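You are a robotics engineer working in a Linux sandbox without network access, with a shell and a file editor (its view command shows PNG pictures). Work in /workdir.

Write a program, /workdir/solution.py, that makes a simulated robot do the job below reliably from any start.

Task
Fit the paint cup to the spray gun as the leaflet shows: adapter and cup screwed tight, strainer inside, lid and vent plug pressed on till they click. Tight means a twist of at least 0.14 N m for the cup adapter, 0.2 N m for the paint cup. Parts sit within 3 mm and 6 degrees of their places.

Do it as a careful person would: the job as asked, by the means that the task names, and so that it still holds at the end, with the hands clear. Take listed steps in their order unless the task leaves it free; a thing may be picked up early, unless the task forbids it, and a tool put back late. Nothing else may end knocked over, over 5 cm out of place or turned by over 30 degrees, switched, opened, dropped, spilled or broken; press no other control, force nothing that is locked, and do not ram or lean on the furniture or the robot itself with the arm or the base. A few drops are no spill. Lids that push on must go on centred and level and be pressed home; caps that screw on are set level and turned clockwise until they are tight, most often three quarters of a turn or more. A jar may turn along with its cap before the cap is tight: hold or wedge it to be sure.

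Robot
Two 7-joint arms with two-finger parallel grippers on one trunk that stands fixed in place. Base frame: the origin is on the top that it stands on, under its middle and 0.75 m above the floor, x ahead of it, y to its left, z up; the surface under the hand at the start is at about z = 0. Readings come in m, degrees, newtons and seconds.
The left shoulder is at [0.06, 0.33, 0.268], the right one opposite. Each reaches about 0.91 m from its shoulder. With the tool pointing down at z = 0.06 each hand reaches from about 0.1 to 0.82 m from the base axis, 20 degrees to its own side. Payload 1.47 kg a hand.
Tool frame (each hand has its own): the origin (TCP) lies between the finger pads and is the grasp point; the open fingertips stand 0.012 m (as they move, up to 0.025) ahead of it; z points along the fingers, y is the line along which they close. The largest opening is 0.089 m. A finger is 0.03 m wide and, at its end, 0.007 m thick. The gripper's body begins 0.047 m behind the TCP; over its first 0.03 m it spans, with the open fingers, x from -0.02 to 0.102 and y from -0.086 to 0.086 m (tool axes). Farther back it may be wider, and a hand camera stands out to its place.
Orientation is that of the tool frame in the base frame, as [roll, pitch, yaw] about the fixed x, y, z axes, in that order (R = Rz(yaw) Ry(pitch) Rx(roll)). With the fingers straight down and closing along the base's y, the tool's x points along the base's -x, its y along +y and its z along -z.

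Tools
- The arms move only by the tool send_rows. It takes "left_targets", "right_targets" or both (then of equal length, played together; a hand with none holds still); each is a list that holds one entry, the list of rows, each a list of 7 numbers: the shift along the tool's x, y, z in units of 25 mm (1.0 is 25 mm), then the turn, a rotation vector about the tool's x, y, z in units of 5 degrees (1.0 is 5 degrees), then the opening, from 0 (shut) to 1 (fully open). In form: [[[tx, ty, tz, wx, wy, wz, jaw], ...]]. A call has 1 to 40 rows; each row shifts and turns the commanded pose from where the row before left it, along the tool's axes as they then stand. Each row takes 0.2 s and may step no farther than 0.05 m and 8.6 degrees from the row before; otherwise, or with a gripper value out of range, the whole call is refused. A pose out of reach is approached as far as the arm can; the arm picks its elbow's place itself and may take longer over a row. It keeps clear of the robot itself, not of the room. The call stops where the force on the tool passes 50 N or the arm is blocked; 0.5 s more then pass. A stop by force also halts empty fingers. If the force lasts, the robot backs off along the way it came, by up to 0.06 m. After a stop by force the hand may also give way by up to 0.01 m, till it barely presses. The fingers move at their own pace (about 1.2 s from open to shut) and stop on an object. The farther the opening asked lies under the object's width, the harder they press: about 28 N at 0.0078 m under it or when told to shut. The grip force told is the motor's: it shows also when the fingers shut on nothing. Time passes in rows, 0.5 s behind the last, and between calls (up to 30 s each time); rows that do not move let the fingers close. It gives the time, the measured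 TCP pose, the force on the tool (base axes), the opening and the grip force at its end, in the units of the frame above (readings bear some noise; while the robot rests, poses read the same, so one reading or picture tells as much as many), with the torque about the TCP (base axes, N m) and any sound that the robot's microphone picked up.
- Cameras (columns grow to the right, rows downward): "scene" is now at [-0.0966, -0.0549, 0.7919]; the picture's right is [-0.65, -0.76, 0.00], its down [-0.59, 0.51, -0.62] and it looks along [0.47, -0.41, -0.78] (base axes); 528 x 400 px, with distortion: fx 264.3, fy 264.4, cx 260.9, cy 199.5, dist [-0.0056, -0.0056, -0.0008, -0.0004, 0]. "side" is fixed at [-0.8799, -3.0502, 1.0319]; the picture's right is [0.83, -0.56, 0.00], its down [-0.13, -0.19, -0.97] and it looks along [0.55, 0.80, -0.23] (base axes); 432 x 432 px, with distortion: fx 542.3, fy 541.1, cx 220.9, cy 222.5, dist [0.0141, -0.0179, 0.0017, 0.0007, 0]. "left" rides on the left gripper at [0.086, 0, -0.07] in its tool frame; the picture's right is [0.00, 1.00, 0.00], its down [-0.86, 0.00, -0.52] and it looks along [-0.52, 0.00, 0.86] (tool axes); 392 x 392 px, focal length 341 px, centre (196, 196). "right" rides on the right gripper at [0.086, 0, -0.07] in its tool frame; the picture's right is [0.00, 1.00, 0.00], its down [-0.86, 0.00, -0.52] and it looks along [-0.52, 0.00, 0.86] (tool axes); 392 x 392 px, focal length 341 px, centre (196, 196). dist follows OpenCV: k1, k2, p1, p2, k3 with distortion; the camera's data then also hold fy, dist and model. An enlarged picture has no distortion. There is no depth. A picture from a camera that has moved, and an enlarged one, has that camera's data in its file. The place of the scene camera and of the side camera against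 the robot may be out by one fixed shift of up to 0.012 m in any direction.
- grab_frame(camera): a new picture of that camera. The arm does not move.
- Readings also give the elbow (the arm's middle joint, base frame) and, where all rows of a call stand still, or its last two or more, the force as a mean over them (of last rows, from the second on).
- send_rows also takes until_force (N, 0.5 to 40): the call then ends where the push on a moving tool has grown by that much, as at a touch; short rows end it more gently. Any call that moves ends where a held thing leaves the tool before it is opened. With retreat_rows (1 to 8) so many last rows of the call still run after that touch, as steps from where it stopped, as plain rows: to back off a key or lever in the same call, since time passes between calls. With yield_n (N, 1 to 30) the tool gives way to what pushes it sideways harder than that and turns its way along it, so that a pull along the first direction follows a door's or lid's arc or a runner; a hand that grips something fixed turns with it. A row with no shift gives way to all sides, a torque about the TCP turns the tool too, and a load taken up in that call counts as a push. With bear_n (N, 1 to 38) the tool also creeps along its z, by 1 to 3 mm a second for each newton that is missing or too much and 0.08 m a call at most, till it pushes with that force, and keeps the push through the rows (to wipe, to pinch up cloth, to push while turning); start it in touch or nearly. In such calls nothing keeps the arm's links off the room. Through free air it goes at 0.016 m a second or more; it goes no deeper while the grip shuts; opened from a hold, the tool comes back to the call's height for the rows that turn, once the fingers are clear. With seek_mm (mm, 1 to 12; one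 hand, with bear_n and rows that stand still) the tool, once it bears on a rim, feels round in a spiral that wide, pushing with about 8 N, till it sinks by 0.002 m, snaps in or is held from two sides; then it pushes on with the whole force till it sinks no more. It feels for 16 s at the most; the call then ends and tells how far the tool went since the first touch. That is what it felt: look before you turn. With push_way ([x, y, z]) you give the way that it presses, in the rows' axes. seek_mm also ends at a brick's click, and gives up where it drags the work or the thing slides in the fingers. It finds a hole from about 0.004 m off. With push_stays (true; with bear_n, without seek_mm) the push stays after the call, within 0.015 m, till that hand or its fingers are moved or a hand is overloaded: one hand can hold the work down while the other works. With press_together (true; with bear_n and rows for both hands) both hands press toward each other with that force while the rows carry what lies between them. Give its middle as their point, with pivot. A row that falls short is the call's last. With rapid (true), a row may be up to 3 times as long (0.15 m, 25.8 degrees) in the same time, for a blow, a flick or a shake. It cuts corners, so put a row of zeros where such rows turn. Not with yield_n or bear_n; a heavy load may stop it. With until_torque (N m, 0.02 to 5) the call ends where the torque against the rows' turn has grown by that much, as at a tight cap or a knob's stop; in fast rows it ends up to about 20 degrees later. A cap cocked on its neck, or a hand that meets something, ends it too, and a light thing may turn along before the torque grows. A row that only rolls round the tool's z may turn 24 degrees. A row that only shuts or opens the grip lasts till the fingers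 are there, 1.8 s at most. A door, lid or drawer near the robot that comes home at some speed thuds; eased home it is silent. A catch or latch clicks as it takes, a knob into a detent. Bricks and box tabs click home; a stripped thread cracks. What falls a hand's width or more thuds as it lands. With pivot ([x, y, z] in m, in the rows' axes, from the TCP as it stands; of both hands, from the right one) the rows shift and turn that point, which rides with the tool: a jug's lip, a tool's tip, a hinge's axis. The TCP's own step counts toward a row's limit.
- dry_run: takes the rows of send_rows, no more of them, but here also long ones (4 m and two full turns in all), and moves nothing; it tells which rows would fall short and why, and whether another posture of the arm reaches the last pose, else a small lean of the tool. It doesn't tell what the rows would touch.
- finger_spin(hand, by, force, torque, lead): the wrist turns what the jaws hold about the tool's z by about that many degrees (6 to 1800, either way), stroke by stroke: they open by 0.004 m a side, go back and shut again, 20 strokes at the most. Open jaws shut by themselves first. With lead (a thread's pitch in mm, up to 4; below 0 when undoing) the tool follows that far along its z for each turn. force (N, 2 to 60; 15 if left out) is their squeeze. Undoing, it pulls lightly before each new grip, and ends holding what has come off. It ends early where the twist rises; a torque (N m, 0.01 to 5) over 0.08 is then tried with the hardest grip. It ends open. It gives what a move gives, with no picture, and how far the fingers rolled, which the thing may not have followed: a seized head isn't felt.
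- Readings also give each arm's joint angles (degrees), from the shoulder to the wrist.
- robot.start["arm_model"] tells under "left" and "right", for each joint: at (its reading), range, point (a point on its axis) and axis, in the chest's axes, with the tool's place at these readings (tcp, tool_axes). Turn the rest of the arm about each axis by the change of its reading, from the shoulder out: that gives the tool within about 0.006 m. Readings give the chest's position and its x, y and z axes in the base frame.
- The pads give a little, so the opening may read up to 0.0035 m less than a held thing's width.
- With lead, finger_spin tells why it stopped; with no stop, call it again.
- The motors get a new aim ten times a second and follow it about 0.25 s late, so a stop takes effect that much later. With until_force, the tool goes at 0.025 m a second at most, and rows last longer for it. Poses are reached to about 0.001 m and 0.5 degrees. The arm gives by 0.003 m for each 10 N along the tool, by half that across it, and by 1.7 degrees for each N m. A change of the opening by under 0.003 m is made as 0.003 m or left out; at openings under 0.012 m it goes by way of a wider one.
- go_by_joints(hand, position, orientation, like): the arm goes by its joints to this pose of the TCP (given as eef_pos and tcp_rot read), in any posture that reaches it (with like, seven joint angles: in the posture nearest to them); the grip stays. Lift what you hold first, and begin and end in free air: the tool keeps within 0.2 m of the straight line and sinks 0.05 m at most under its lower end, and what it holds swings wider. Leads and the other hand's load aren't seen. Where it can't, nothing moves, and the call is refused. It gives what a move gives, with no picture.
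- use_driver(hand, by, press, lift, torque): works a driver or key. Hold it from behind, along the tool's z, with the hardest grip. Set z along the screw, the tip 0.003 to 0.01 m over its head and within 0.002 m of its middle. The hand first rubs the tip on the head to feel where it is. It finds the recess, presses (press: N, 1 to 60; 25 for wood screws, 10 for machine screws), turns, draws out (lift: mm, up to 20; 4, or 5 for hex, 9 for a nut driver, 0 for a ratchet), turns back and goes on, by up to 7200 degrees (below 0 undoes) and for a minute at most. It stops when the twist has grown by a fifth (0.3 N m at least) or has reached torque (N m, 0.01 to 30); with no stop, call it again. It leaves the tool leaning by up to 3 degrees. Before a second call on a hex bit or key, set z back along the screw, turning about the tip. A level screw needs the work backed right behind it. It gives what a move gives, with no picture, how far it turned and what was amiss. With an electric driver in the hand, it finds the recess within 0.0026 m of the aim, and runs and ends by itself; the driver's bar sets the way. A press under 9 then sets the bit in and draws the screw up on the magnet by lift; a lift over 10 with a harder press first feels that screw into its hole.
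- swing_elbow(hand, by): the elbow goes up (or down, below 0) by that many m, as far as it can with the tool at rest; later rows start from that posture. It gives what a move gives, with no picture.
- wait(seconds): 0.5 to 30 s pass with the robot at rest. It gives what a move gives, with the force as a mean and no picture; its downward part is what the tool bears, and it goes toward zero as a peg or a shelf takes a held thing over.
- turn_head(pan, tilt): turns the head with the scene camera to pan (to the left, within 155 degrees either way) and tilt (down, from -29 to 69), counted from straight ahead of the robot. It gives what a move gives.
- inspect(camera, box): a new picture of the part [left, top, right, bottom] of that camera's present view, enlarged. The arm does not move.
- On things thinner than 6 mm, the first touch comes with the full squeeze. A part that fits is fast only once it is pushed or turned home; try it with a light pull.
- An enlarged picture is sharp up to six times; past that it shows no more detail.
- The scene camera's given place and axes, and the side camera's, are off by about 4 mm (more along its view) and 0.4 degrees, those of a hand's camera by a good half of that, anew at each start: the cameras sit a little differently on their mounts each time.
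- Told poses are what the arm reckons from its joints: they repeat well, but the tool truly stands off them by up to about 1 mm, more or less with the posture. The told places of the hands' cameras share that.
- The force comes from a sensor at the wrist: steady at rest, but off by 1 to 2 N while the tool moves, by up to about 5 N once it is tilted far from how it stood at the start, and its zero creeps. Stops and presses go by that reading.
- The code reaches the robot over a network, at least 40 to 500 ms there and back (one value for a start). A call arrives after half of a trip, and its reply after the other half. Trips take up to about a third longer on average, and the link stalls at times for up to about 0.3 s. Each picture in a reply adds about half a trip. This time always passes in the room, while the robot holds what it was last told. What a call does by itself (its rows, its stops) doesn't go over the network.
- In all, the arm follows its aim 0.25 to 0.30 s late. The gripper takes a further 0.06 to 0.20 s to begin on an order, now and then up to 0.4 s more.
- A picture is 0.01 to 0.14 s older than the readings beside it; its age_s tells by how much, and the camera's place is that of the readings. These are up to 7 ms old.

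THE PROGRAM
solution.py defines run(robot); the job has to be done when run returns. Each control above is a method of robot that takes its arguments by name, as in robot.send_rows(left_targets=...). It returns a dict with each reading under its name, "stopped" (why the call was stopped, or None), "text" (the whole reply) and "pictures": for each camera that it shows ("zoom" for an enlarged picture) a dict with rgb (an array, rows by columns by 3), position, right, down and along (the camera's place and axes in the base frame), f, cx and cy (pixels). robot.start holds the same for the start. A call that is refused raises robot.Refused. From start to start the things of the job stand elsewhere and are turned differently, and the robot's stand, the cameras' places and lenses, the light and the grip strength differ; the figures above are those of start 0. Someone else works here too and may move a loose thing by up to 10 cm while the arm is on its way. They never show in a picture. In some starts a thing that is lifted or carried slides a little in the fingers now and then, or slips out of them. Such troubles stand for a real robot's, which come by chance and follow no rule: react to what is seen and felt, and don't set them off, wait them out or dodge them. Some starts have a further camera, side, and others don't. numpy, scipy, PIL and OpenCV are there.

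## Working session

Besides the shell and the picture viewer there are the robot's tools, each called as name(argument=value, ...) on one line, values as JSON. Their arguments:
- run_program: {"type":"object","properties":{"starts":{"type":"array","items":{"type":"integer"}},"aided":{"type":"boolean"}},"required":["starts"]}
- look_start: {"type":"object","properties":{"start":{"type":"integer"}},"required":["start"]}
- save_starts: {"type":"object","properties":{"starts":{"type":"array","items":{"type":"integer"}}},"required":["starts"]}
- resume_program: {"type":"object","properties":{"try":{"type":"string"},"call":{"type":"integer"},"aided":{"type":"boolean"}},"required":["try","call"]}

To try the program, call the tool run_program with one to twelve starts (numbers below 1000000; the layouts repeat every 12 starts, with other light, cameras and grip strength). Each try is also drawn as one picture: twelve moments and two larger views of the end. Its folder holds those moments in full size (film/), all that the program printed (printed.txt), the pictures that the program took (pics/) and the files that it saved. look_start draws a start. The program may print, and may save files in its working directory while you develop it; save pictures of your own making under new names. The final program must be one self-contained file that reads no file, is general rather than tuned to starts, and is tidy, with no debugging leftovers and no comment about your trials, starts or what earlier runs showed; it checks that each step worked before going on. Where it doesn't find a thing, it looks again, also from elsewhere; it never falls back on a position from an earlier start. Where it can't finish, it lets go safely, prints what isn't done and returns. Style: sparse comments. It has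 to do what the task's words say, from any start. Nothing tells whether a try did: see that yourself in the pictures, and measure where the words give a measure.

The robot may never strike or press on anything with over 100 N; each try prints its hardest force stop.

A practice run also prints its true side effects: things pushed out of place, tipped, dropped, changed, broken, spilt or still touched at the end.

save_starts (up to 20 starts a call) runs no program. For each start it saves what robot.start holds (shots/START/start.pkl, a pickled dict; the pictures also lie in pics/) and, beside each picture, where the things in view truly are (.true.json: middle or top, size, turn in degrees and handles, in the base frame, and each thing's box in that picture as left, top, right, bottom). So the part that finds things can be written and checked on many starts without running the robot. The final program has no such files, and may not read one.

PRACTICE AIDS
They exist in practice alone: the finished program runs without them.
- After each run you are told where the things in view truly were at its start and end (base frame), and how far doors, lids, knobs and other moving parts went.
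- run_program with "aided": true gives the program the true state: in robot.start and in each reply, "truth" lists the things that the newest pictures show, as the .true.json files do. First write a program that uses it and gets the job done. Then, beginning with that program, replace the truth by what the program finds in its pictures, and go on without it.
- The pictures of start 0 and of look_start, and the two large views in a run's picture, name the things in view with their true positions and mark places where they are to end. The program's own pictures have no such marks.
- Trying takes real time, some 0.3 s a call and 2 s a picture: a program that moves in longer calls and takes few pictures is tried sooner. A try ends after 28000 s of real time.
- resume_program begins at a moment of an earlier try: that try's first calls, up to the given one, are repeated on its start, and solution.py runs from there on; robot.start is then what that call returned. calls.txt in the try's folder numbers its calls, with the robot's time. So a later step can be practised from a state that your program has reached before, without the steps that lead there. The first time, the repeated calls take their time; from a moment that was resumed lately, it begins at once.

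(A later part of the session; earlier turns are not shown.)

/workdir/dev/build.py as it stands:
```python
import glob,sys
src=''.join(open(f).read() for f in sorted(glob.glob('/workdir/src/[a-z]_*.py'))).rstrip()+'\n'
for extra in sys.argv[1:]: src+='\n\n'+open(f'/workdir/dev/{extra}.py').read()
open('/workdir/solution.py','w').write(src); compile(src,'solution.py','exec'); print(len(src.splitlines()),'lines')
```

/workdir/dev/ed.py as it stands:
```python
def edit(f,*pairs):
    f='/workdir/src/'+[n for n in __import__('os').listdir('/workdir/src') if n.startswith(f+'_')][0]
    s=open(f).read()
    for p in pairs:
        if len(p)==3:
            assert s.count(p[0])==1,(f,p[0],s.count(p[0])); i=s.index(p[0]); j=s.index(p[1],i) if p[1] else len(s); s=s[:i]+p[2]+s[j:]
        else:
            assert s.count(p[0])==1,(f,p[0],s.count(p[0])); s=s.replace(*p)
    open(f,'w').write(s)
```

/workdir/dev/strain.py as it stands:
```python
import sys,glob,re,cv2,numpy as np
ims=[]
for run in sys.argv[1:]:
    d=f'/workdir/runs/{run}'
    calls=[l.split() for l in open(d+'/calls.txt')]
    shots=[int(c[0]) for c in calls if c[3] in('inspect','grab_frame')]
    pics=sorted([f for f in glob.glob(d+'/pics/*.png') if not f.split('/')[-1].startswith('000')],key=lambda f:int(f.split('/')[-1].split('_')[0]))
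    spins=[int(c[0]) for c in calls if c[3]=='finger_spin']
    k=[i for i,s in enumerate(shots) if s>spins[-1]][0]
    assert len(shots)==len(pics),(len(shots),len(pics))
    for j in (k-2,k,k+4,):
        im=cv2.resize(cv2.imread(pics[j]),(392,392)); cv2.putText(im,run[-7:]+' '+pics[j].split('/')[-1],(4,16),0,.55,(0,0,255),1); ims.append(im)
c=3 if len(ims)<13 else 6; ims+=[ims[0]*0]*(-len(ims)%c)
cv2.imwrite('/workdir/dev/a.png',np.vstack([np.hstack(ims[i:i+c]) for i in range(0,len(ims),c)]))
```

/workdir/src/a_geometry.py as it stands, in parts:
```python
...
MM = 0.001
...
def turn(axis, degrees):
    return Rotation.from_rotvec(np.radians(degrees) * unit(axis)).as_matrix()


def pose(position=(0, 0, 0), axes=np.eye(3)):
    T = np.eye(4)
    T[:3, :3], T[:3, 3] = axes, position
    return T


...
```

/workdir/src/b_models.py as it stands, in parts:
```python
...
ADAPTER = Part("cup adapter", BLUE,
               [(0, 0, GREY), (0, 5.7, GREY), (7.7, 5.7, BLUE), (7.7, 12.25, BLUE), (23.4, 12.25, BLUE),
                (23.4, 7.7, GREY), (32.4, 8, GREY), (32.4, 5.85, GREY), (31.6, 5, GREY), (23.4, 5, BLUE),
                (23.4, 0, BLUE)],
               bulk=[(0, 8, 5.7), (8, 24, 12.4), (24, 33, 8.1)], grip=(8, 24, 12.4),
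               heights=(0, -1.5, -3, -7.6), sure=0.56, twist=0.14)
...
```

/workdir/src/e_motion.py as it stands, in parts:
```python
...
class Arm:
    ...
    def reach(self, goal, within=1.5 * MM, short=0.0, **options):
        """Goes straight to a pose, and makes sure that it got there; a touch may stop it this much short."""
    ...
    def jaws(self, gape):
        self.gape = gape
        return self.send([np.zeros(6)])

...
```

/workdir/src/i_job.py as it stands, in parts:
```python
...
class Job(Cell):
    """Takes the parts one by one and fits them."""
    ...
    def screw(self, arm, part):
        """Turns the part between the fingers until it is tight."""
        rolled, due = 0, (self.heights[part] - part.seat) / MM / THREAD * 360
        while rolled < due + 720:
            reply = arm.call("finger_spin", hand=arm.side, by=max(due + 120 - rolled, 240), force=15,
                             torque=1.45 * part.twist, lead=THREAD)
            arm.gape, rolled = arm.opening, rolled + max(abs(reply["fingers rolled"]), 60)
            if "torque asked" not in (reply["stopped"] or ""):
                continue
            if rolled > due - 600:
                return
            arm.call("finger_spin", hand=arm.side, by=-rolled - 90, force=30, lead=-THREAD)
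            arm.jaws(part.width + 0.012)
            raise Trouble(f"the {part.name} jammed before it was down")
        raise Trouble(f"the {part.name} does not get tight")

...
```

```bash
cd /workdir && md5sum solution.py runs/044_start77/solution.py && cp solution.py dev/final_044.py; grep -n -B1 finger_spin runs/044_start7[78]/calls.txt | cut -c1-120; python dev/strain.py 044_start74 044_start75 044_start76 044_start77 044_start78 044_start80
```

```text
ba9e989b02bf967f4a24ef05ca08a13e  solution.py
ba9e989b02bf967f4a24ef05ca08a13e  runs/044_start77/solution.py
runs/044_start77/calls.txt-163-163 237.4 s send_rows
runs/044_start77/calls.txt:164:164 304.1 s finger_spin
runs/044_start77/calls.txt:165:165 306.6 s finger_spin
runs/044_start77/calls.txt:166:166 308.9 s finger_spin
runs/044_start77/calls.txt:167:167 311.1 s finger_spin
runs/044_start77/calls.txt:168:168 313.3 s finger_spin
runs/044_start77/calls.txt:169:169 315.5 s finger_spin
runs/044_start77/calls.txt:170:170 317.7 s finger_spin
runs/044_start77/calls.txt:171:171 320.0 s finger_spin
runs/044_start77/calls.txt:172:172 322.2 s finger_spin
runs/044_start77/calls.txt:173:173 324.5 s finger_spin
runs/044_start77/calls.txt:174:174 326.7 s finger_spin
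runs/044_start77/calls.txt:175:175 328.9 s finger_spin
runs/044_start77/calls.txt:176:176 331.1 s finger_spin
runs/044_start77/calls.txt:177:177 333.4 s finger_spin
--
runs/044_start77/calls.txt-209-209 378.3 s send_rows
runs/044_start77/calls.txt:210:210 390.6 s finger_spin
--
runs/044_start77/calls.txt-342-342 577.3 s send_rows
runs/044_start77/calls.txt:343:343 658.2 s finger_spin
--
runs/044_start78/calls.txt-132-132 215.0 s send_rows
runs/044_start78/calls.txt:133:133 288.0 s finger_spin
--
runs/044_start78/calls.txt-280-280 530.6 s send_rows
runs/044_start78/calls.txt:281:281 595.6 s finger_spin
runs/044_start78/calls.txt:282:282 619.6 s finger_spin
```

View /workdir/dev/a.png

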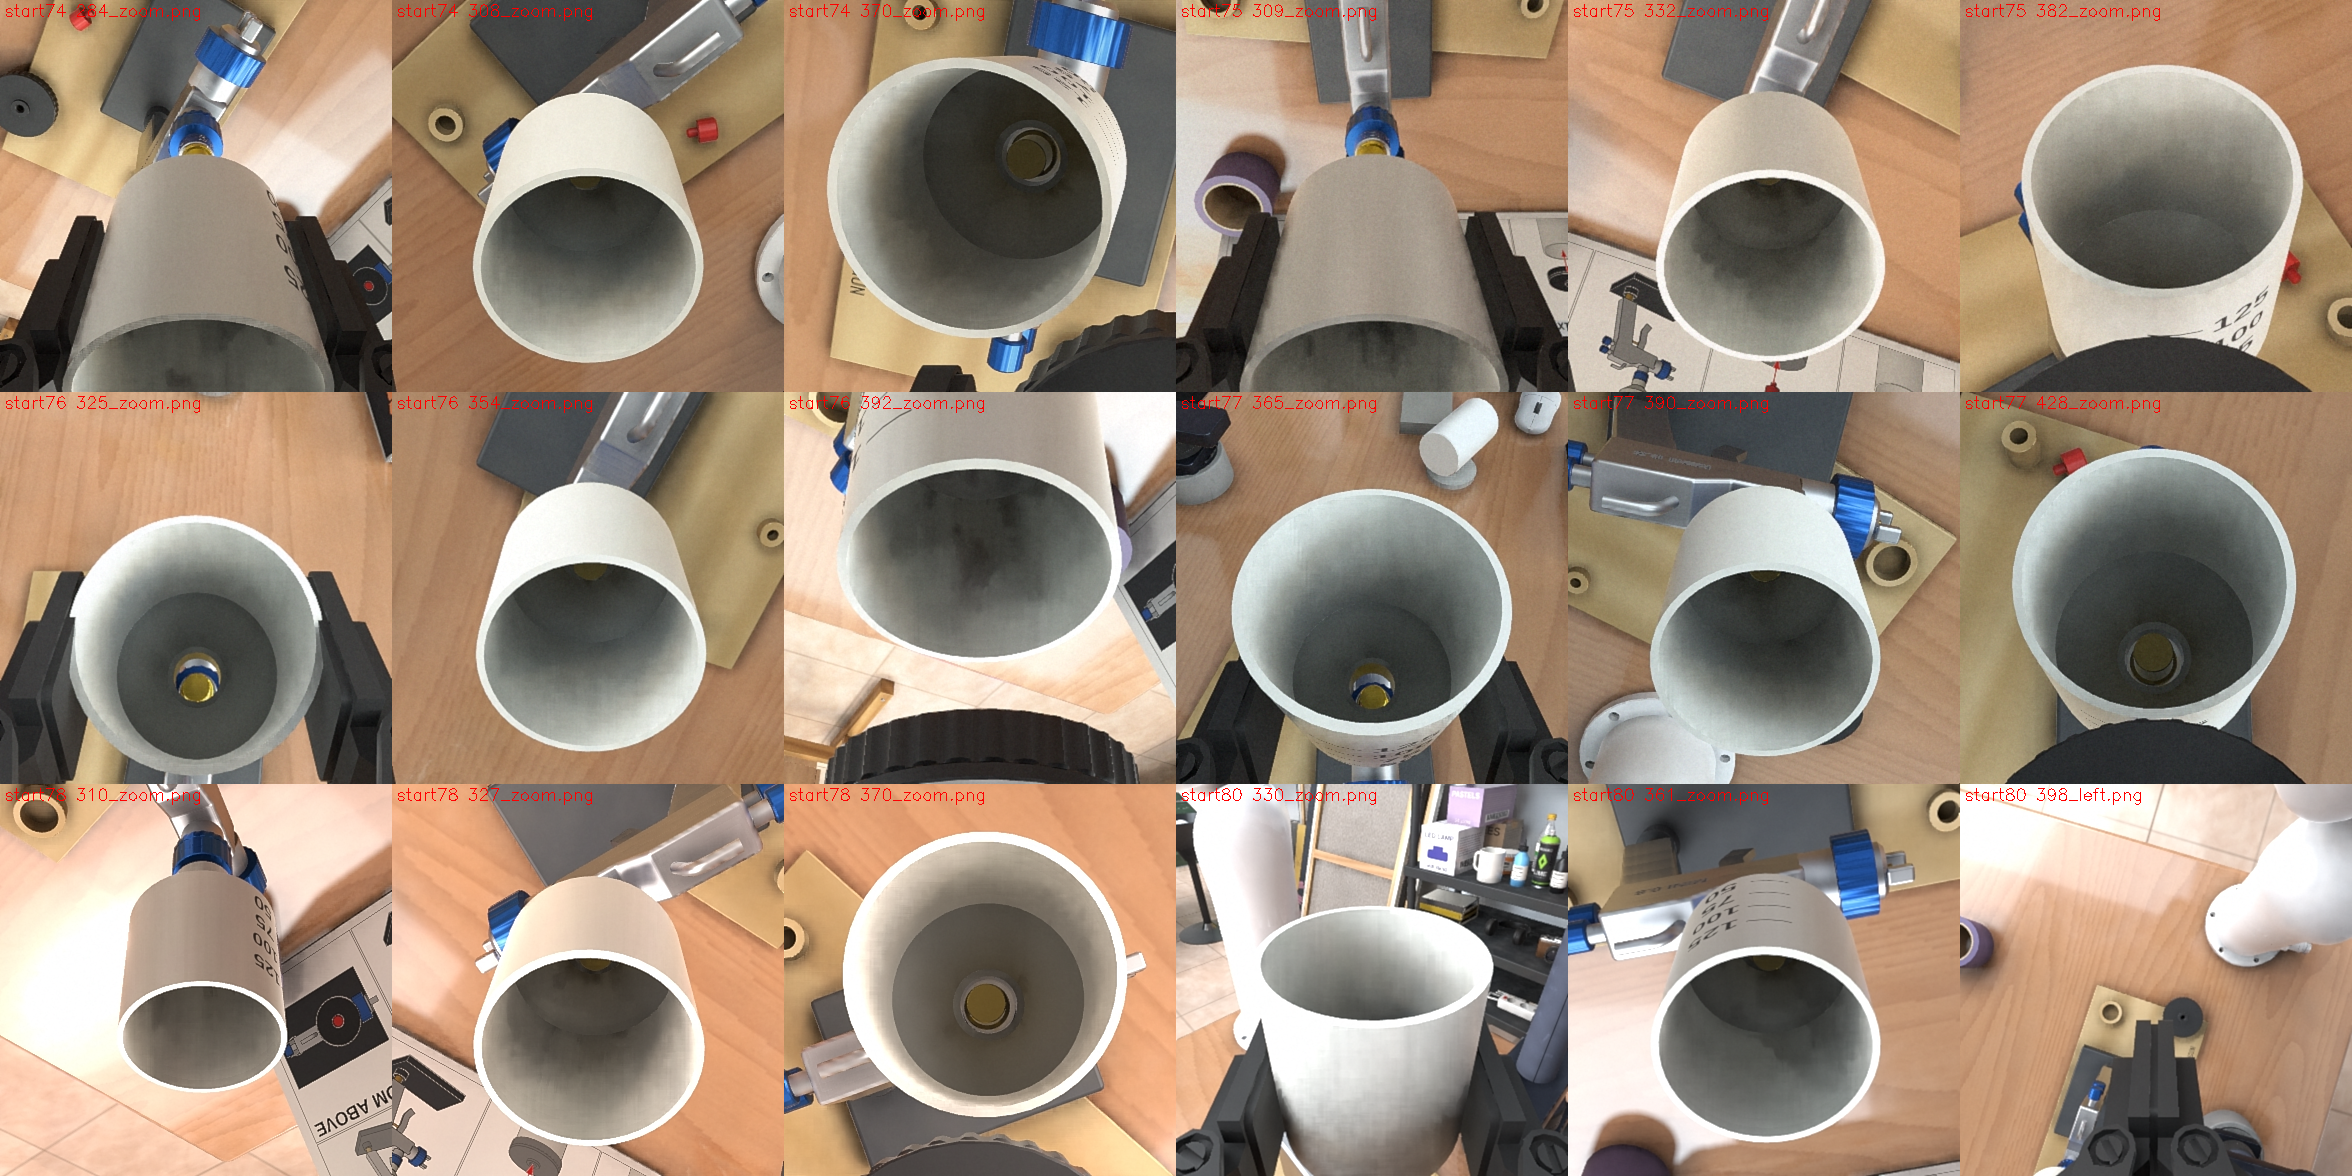

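View /workdir/runs/044_start73/film.png

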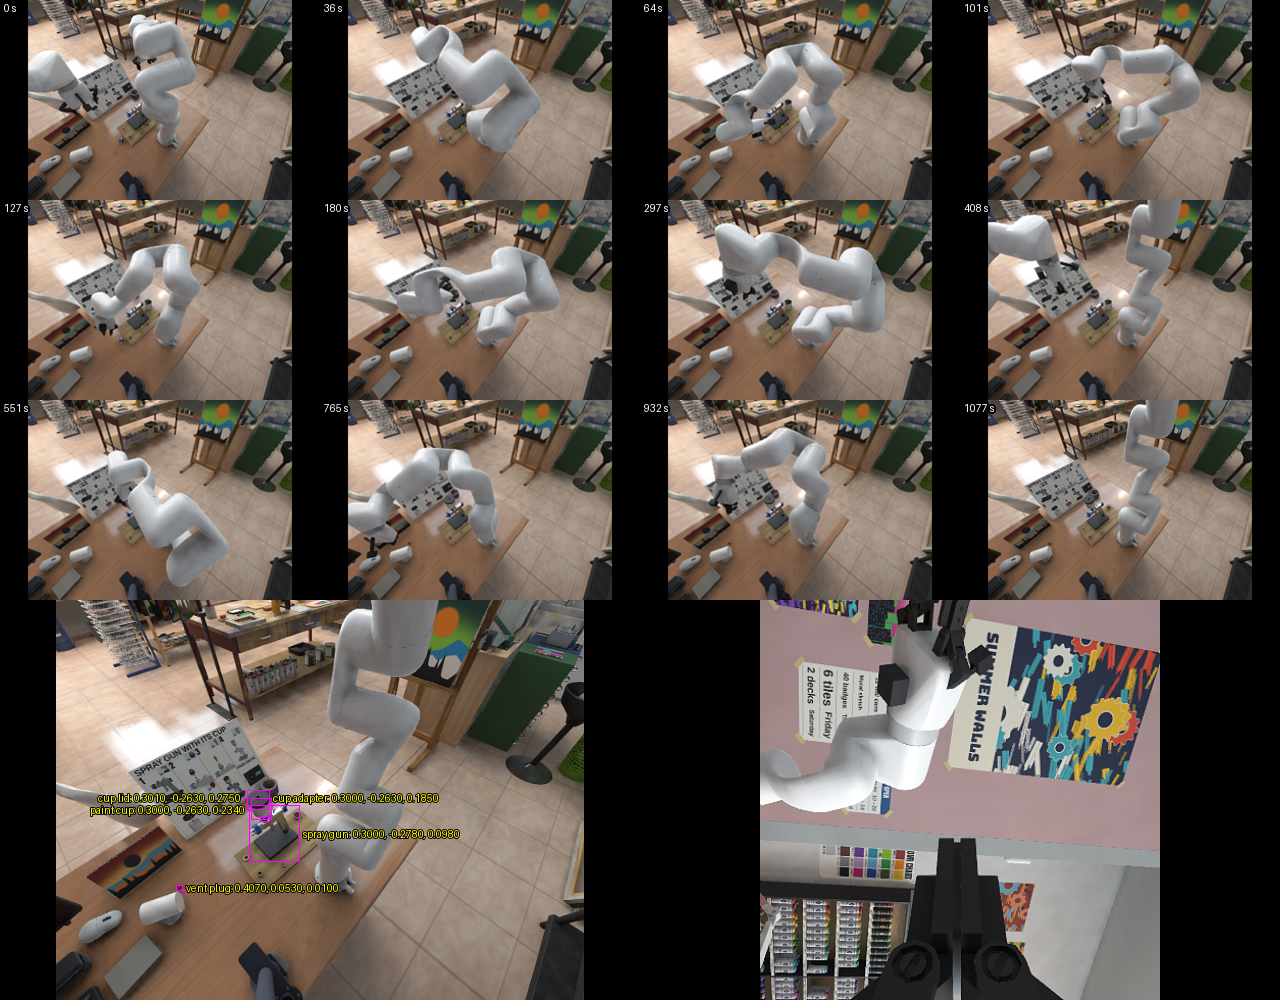

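```bash
cd /workdir && cat > solution.py <<'E'
def run(robot):
    s=robot.start
    print(' | '.join(l for l in s['text'].split('\n') if not l.startswith(('chest','head')) and 'elbow' not in l)[:1100])
E
```

```text
(no output)
```

resume_program(try="044_start77", call=164, aided=false)

```text
start 77: the program ran to its end; ended at 304 s after 0 calls; force stops 0; side effects: none; picture: runs/045_start77/film.png
truly, at the start (base frame, m): spray gun middle [0.331, -0.27, 0.098], turned 106.0 degrees; paint strainer middle [0.175, -0.324, 0.025], turned -132.0 degrees; cup adapter middle [0.242, -0.086, 0.012], turned 109.0 degrees; paint cup middle [0.303, -0.577, 0.028], turned 92.0 degrees; vent plug middle [0.247, -0.148, 0.015], turned 128.0 degrees; desk calendar middle [0.565, 0.095, 0.064], turned 94.0 degrees; webcam middle [0.351, 0.108, 0.044], turned 90.0 degrees; spray gun leaflet middle [0.648, -0.25, 0.133], turned -90.0 degrees; computer monitor power button middle [0.491, 0.303, 0.084], slid to -0.0 (shut 0.0, open 0.004); computer mouse middle [0.465, 0.27, 0.019], turned 170.0 degrees; portable hard drive middle [0.29, 0.24, 0.011], turned 98.0 degrees
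truly, at the end (base frame, m): spray gun middle [0.33, -0.27, 0.098], turned 106.0 degrees; cup adapter middle [0.335, -0.285, 0.185], turned 57.0 degrees; paint cup middle [0.303, -0.577, 0.028], turned 92.0 degrees; spray gun board middle [0.249, -0.274, 0.015], turned -94.0 degrees; purple tape roll middle [0.511, -0.432, 0.023], turned 90.0 degrees; spray gun leaflet middle [0.648, -0.25, 0.133], turned -90.0 degrees; webcam middle [0.351, 0.108, 0.044], turned 90.0 degrees
truly, parts that move: computer monitor power button slides from 0 (shut) to 4 (open) mm: -0 at the start, -0 to -0 on the way, -0 at the end
time: 304.1 | left_eef_pos: [-0.1278, 0.2208, 0.9715] | left_tcp_rot: [-84.1, 29.8, 123.0] | left_ft_force: [-0.2, 0.2, -0.3] | left_mean force: [-0.16, 0.25, -0.27] | left_torque: [-0.04, 0.05, 0.05] | left_opening: 0.0888 | left_grasp_force: 0.0 | left_joint angles: [149.4, -35.0, -0.1, 64.9, 0.8, 55.0, -120.4] | right_eef_pos: [0.3345, -0.2847, 0.2066] | right_tcp_rot: [179.4, 0.1, 139.8] | right_ft_force: [0.3, 0.1, -0.3] | right_mean force: [0.17, 0.16, -0.32] | right_torque: [0.0, 0.06, 0.02] | right_opening: 0.0376 | right_grasp_force: 0.0 | right_joint angles: [-70.7, -82.5, 52.8, 148.1, 54.5, 101.8, 175.2] | fingers rolled: 1060.0 | strokes: 7
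```

resume_program(try="044_start77", call=165, aided=false)

```text
start 77: the program ran to its end; ended at 307 s after 0 calls; force stops 0; side effects: gun adapter is still touched; picture: runs/046_start77/film.png
truly, at the start (base frame, m): spray gun middle [0.331, -0.27, 0.098], turned 106.0 degrees; paint strainer middle [0.175, -0.324, 0.025], turned -132.0 degrees; cup adapter middle [0.242, -0.086, 0.012], turned 109.0 degrees; paint cup middle [0.303, -0.577, 0.028], turned 92.0 degrees; vent plug middle [0.247, -0.148, 0.015], turned 128.0 degrees; desk calendar middle [0.565, 0.095, 0.064], turned 94.0 degrees; webcam middle [0.351, 0.108, 0.044], turned 90.0 degrees; spray gun leaflet middle [0.648, -0.25, 0.133], turned -90.0 degrees; computer monitor power button middle [0.491, 0.303, 0.084], slid to -0.0 (shut 0.0, open 0.004); computer mouse middle [0.465, 0.27, 0.019], turned 170.0 degrees; portable hard drive middle [0.29, 0.24, 0.011], turned 98.0 degrees
truly, at the end (base frame, m): spray gun middle [0.33, -0.27, 0.098], turned 106.0 degrees; cup adapter middle [0.335, -0.285, 0.185], turned 57.0 degrees; paint cup middle [0.303, -0.577, 0.028], turned 92.0 degrees; spray gun board middle [0.249, -0.274, 0.015], turned -94.0 degrees; purple tape roll middle [0.511, -0.432, 0.023], turned 90.0 degrees; spray gun leaflet middle [0.648, -0.25, 0.133], turned -90.0 degrees; webcam middle [0.351, 0.108, 0.044], turned 90.0 degrees
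truly, parts that move: computer monitor power button slides from 0 (shut) to 4 (open) mm: -0 at the start, -0 to -0 on the way, -0 at the end
time: 306.6 | left_eef_pos: [-0.1278, 0.2208, 0.9715] | left_tcp_rot: [-84.1, 29.8, 123.0] | left_ft_force: [-0.2, 0.2, -0.2] | left_mean force: [-0.14, 0.23, -0.29] | left_torque: [-0.03, 0.05, 0.04] | left_opening: 0.0888 | left_grasp_force: 0.0 | left_joint angles: [149.4, -35.0, -0.1, 64.9, 0.8, 55.0, -120.4] | right_eef_pos: [0.3344, -0.2847, 0.2066] | right_tcp_rot: [179.4, 0.1, 139.8] | right_ft_force: [0.1, -0.1, -0.3] | right_mean force: [0.15, -0.15, -0.19] | right_torque: [0.0, 0.04, 0.02] | right_opening: 0.0248 | right_grasp_force: 27.8 | right_joint angles: [-70.7, -82.5, 52.8, 148.1, 54.4, 101.8, 175.2] | fingers rolled: 0.0 | strokes: 0 | stopped: the wrist has no room to roll
```

resume_program(try="044_start77", call=210, aided=false)

```text
start 77: the program ran to its end; ended at 391 s after 0 calls; force stops 0; side effects: none; picture: runs/047_start77/film.png
truly, at the start (base frame, m): spray gun middle [0.331, -0.27, 0.098], turned 106.0 degrees; paint strainer middle [0.175, -0.324, 0.025], turned -132.0 degrees; cup adapter middle [0.242, -0.086, 0.012], turned 109.0 degrees; paint cup middle [0.303, -0.577, 0.028], turned 92.0 degrees; vent plug middle [0.247, -0.148, 0.015], turned 128.0 degrees; desk calendar middle [0.565, 0.095, 0.064], turned 94.0 degrees; webcam middle [0.351, 0.108, 0.044], turned 90.0 degrees; spray gun leaflet middle [0.648, -0.25, 0.133], turned -90.0 degrees; computer monitor power button middle [0.491, 0.303, 0.084], slid to -0.0 (shut 0.0, open 0.004); computer mouse middle [0.465, 0.27, 0.019], turned 170.0 degrees; portable hard drive middle [0.29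, 0.24, 0.011], turned 98.0 degrees
truly, at the end (base frame, m): spray gun middle [0.33, -0.27, 0.098], turned 107.0 degrees; cup adapter middle [0.335, -0.285, 0.185], turned 43.0 degrees; paint cup middle [0.303, -0.577, 0.028], turned 92.0 degrees; vent plug middle [0.247, -0.147, 0.015], turned 128.0 degrees; spray gun board middle [0.249, -0.274, 0.015], turned -94.0 degrees; purple tape roll middle [0.511, -0.432, 0.023], turned 90.0 degrees; spray gun leaflet middle [0.648, -0.25, 0.133], turned -90.0 degrees; webcam middle [0.351, 0.108, 0.044], turned 90.0 degrees
truly, parts that move: computer monitor power button slides from 0 (shut) to 4 (open) mm: -0 at the start, -0 to -0 on the way, -0 at the end
time: 390.6 | left_eef_pos: [-0.1278, 0.2208, 0.9715] | left_tcp_rot: [-84.1, 29.8, 123.0] | left_ft_force: [0.0, 0.2, -0.6] | left_mean force: [-0.03, 0.18, -0.56] | left_torque: [-0.05, 0.07, 0.03] | left_opening: 0.0888 | left_grasp_force: 0.0 | left_joint angles: [149.4, -35.0, -0.1, 64.9, 0.8, 55.0, -120.4] | right_eef_pos: [0.3344, -0.2835, 0.2068] | right_tcp_rot: [-179.9, 0.3, -91.6] | right_ft_force: [0.4, 0.2, -0.4] | right_mean force: [0.34, 0.21, -0.26] | right_torque: [-0.01, 0.06, 0.01] | right_opening: 0.0376 | right_grasp_force: 0.0 | right_joint angles: [-8.6, -40.0, 16.0, 153.6, 11.6, 65.6, 90.6] | fingers rolled: 10.0 | strokes: 2 | stopped: the twist at the wrist rose to the torque asked for
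```

```bash
cd /workdir && cp dev/final_044.py solution.py && md5sum solution.py
```

```text
ba9e989b02bf967f4a24ef05ca08a13e  solution.py
```

```bash
cd /workdir && python - <<'E'
exec(open('dev/ed.py').read())
edit('i',('''            if "torque asked" not in (reply["stopped"] or ""):
                continue
''','''            stopped = reply["stopped"] or ""
            if "no room to roll" in stopped:
                arm.jaws(part.width + 0.012)
                arm.reach(arm.T @ pose(axes=turn(Z, -90)), within=3 * MM)
            if "torque asked" not in stopped:
                continue
'''))
E
cat > dev/x90.py <<'E'
def run(robot):
    job=Job(robot); arm=job.arms[0]; job.heights[ADAPTER]=ADAPTER.seat+0.3*MM
    call=arm.call
    def c(name,**k):
        r=call(name,**k); print(name,r.get("fingers rolled"),r["stopped"],r["right_joint angles"][6],r["right_opening"],r["right_eef_pos"]); return r
    arm.call=c
    job.screw(arm,ADAPTER)
E
python dev/build.py x90; sed -n '222,282p' runs/044_start78/calls.txt | awk '{printf "%s %s %s;",$1,$2,$4}'; echo; ls runs/044_start78/pics | grep png | grep -E '^(2[5-9]|3[0-2])[0-9]_' | tr '\n' ' '
```

```text
2034 lines
222 424.6 go_by_joints;223 425.7 go_by_joints;224 426.9 go_by_joints;225 428.1 go_by_joints;226 429.2 go_by_joints;227 430.7 wait;228 431.0 inspect;229 431.8 inspect;230 438.9 send_rows;231 440.0 send_rows;232 441.1 send_rows;233 442.1 send_rows;234 443.6 wait;235 443.9 inspect;236 446.0 send_rows;237 447.1 send_rows;238 448.2 send_rows;239 451.2 send_rows;240 453.7 send_rows;241 470.8 send_rows;242 472.7 send_rows;243 474.3 send_rows;244 475.8 send_rows;245 477.3 go_by_joints;246 478.6 go_by_joints;247 479.9 go_by_joints;248 481.1 go_by_joints;249 482.8 send_rows;250 484.2 wait;251 484.5 inspect;252 486.3 go_by_joints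;253 487.6 go_by_joints;254 489.1 wait;255 489.4 grab_frame;256 492.1 go_by_joints;257 493.4 go_by_joints;258 494.8 wait;259 495.2 grab_frame;260 497.0 go_by_joints;261 498.5 go_by_joints;262 500.0 wait;263 500.3 grab_frame;264 503.5 go_by_joints;265 504.9 go_by_joints;266 506.4 wait;267 506.7 inspect;268 508.5 go_by_joints;269 510.0 go_by_joints;270 511.4 go_by_joints;271 512.9 wait;272 513.2 inspect;273 518.0 go_by_joints;274 521.6 go_by_joints;275 522.6 send_rows;276 524.1 wait;277 524.4 inspect;278 525.8 send_rows;279 527.9 send_rows;280 530.6 send_rows;281 595.6 finger_spin;282 619.6 finger_spin;
255_zoom.png 263_zoom.png 264_zoom.png 271_zoom.png 288_zoom.png 292_right.png 296_right.png 301_right.png 305_zoom.png 310_zoom.png 316_zoom.png 327_zoom.png 
```

resume_program(try="044_start77", call=164, aided=false)

```text
start 77: the program ran to its end; ended at 332 s after 4 calls; force stops 0; side effects: none; picture: runs/048_start77/film.png
truly, at the start (base frame, m): spray gun middle [0.331, -0.27, 0.098], turned 106.0 degrees; paint strainer middle [0.175, -0.324, 0.025], turned -132.0 degrees; cup adapter middle [0.242, -0.086, 0.012], turned 109.0 degrees; paint cup middle [0.303, -0.577, 0.028], turned 92.0 degrees; vent plug middle [0.247, -0.148, 0.015], turned 128.0 degrees; desk calendar middle [0.565, 0.095, 0.064], turned 94.0 degrees; webcam middle [0.351, 0.108, 0.044], turned 90.0 degrees; spray gun leaflet middle [0.648, -0.25, 0.133], turned -90.0 degrees; computer monitor power button middle [0.491, 0.303, 0.084], slid to -0.0 (shut 0.0, open 0.004); computer mouse middle [0.465, 0.27, 0.019], turned 170.0 degrees; portable hard drive middle [0.29, 0.24, 0.011], turned 98.0 degrees
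truly, at the end (base frame, m): spray gun middle [0.33, -0.27, 0.098], turned 106.0 degrees; cup adapter middle [0.335, -0.285, 0.185], turned 42.0 degrees; paint cup middle [0.303, -0.577, 0.028], turned 92.0 degrees; vent plug middle [0.247, -0.147, 0.015], turned 128.0 degrees; spray gun board middle [0.249, -0.274, 0.015], turned -94.0 degrees; purple tape roll middle [0.511, -0.432, 0.023], turned 90.0 degrees; spray gun leaflet middle [0.648, -0.25, 0.133], turned -90.0 degrees; webcam middle [0.351, 0.108, 0.044], turned 90.0 degrees
truly, parts that move: computer monitor power button slides from 0 (shut) to 4 (open) mm: -0 at the start, -0 to -0 on the way, -0 at the end
finger_spin 0.0 the wrist has no room to roll 175.2 0.0248 [0.3344, -0.2847, 0.2066]
send_rows None None 175.2 0.037 [0.3344, -0.2847, 0.2066]
send_rows None None 86.9 0.037 [0.3339, -0.285, 0.206]
finger_spin 3.0 the twist at the wrist rose to the torque asked for 87.8 0.0376 [0.3338, -0.2849, 0.2066]
```

```bash
cd /workdir && cat > solution.py <<'E'
def run(robot):
    s=robot.start
    print(' | '.join(l for l in s['text'].split('\n') if l.startswith(('right_eef','right_tcp','right_ft','right_mean','right_torque','the right','stopped'))))
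    r=robot.grab_frame(camera="right")
    print([(t["name"],t["centre"],t["tilt"],t["yaw"]) for t in r.get("truth") or [] if t["name"] in("paint cup","cup adapter","spray gun")])
E
```

```text
(no output)
```

resume_program(try="044_start78", call=240, aided=true)

```text
start 78: the program ran to its end; ended at 454 s after 1 calls; force stops 0; side effects: gun cup is still touched; picture: runs/049_start78/film.png
truly, at the start (base frame, m): spray gun middle [0.326, -0.292, 0.098], turned 150.0 degrees; paint strainer middle [0.249, -0.163, 0.025], turned -134.0 degrees; cup adapter middle [0.3, -0.183, 0.027], turned -86.0 degrees; paint cup middle [0.34, -0.574, 0.028], turned 95.0 degrees; cup lid middle [0.183, -0.409, 0.016], turned -149.0 degrees; vent plug middle [0.194, -0.268, 0.02], turned -86.0 degrees; desk calendar middle [0.565, 0.095, 0.064], turned 94.0 degrees; webcam middle [0.351, 0.108, 0.044], turned 90.0 degrees; spray gun leaflet middle [0.648, -0.25, 0.133], turned -90.0 degrees; computer monitor power button middle [0.491, 0.303, 0.084], slid to -0.0 (shut 0.0, open 0.004); computer mouse middle [0.465, 0.27, 0.019], turned 170.0 degrees; purple tape roll middle [0.511, -0.432, 0.023], turned 90.0 degrees; portable hard drive middle [0.29, 0.24, 0.011], turned 98.0 degrees; spray gun board middle [0.263, -0.314, 0.015], turned -86.0 degrees
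truly, at the end (base frame, m): spray gun middle [0.326, -0.292, 0.098], turned 150.0 degrees; paint strainer middle [0.339, -0.3, 0.199], turned 68.0 degrees; cup adapter middle [0.339, -0.3, 0.185], turned 163.0 degrees; paint cup middle [0.338, -0.299, 0.243], turned 161.0 degrees; cup lid middle [0.183, -0.409, 0.016], turned -149.0 degrees; vent plug middle [0.194, -0.268, 0.02], turned -86.0 degrees; spray gun board middle [0.263, -0.313, 0.015], turned -86.0 degrees; purple tape roll middle [0.511, -0.432, 0.023], turned 90.0 degrees; spray gun leaflet middle [0.648, -0.25, 0.133], turned -90.0 degrees
truly, parts that move: computer monitor power button slides from 0 (shut) to 4 (open) mm: -0 at the start, -0 to -0 on the way, -0 at the end
right_eef_pos: [0.3449, -0.3068, 0.246] | right_tcp_rot: [179.9, -60.2, 134.9] | right_ft_force: [-0.8, 0.6, 8.5] | right_mean force: [-0.65, 0.46, 7.73] | right_torque: [0.03, 0.18, 0.11]
[('spray gun', [0.326, -0.292, 0.098], 0, 150.0), ('cup adapter', [0.339, -0.3, 0.185], 0, 163.0), ('paint cup', [0.338, -0.298, 0.243], 0, 161.0)]
```

resume_program(try="044_start78", call=241, aided=true)

```text
start 78: the program ran to its end; ended at 471 s after 1 calls; force stops 0; side effects: gun cup is still touched; picture: runs/050_start78/film.png
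truly, at the start (base frame, m): spray gun middle [0.326, -0.292, 0.098], turned 150.0 degrees; paint strainer middle [0.249, -0.163, 0.025], turned -134.0 degrees; cup adapter middle [0.3, -0.183, 0.027], turned -86.0 degrees; paint cup middle [0.34, -0.574, 0.028], turned 95.0 degrees; cup lid middle [0.183, -0.409, 0.016], turned -149.0 degrees; vent plug middle [0.194, -0.268, 0.02], turned -86.0 degrees; desk calendar middle [0.565, 0.095, 0.064], turned 94.0 degrees; webcam middle [0.351, 0.108, 0.044], turned 90.0 degrees; spray gun leaflet middle [0.648, -0.25, 0.133], turned -90.0 degrees; computer monitor power button middle [0.491, 0.303, 0.084], slid to -0.0 (shut 0.0, open 0.004); computer mouse middle [0.465, 0.27, 0.019], turned 170.0 degrees; purple tape roll middle [0.511, -0.432, 0.023], turned 90.0 degrees; portable hard drive middle [0.29, 0.24, 0.011], turned 98.0 degrees; spray gun board middle [0.263, -0.314, 0.015], turned -86.0 degrees
truly, at the end (base frame, m): spray gun middle [0.331, -0.293, 0.098], turned 156.0 degrees; paint strainer middle [0.344, -0.299, 0.199], turned 72.0 degrees; cup adapter middle [0.345, -0.299, 0.185], turned 168.0 degrees; paint cup middle [0.345, -0.299, 0.239], turned 161.0 degrees; cup lid middle [0.183, -0.409, 0.016], turned -149.0 degrees; vent plug middle [0.194, -0.268, 0.02], turned -86.0 degrees; spray gun board middle [0.263, -0.313, 0.015], turned -86.0 degrees; purple tape roll middle [0.511, -0.432, 0.023], turned 90.0 degrees; spray gun leaflet middle [0.648, -0.25, 0.133], turned -90.0 degrees
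truly, parts that move: computer monitor power button slides from 0 (shut) to 4 (open) mm: -0 at the start, -0 to -0 on the way, -0 at the end
right_eef_pos: [0.3519, -0.3076, 0.2415] | right_tcp_rot: [-179.4, -60.1, 133.8] | right_ft_force: [1.2, 0.4, 5.4] | right_mean force: [1.3, -0.88, 4.83] | right_torque: [0.4, -0.33, 0.11] | the right tool went since the first touch: [0.0069, -0.0008, -0.0044]
[('spray gun', [0.331, -0.293, 0.098], 0, 156.0), ('cup adapter', [0.345, -0.299, 0.185], 0, 168.0), ('paint cup', [0.345, -0.299, 0.239], 0, 161.0)]
```

```bash
cd /workdir && python dev/build.py
```

```text
2025 lines
```

```bash
cd /workdir && diff dev/final_044.py solution.py; cp solution.py dev/final_051.py; tail -16 solution.py | head -4
```

```text
1907c1907,1911
<             if "torque asked" not in (reply["stopped"] or ""):
---
>             stopped = reply["stopped"] or ""
>             if "no room to roll" in stopped:
>                 arm.jaws(part.width + 0.012)
>                 arm.reach(arm.T @ pose(axes=turn(Z, -90)), within=3 * MM)
>             if "torque asked" not in stopped:
                with contextlib.suppress(Trouble):
                    self.travel(arm)
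```

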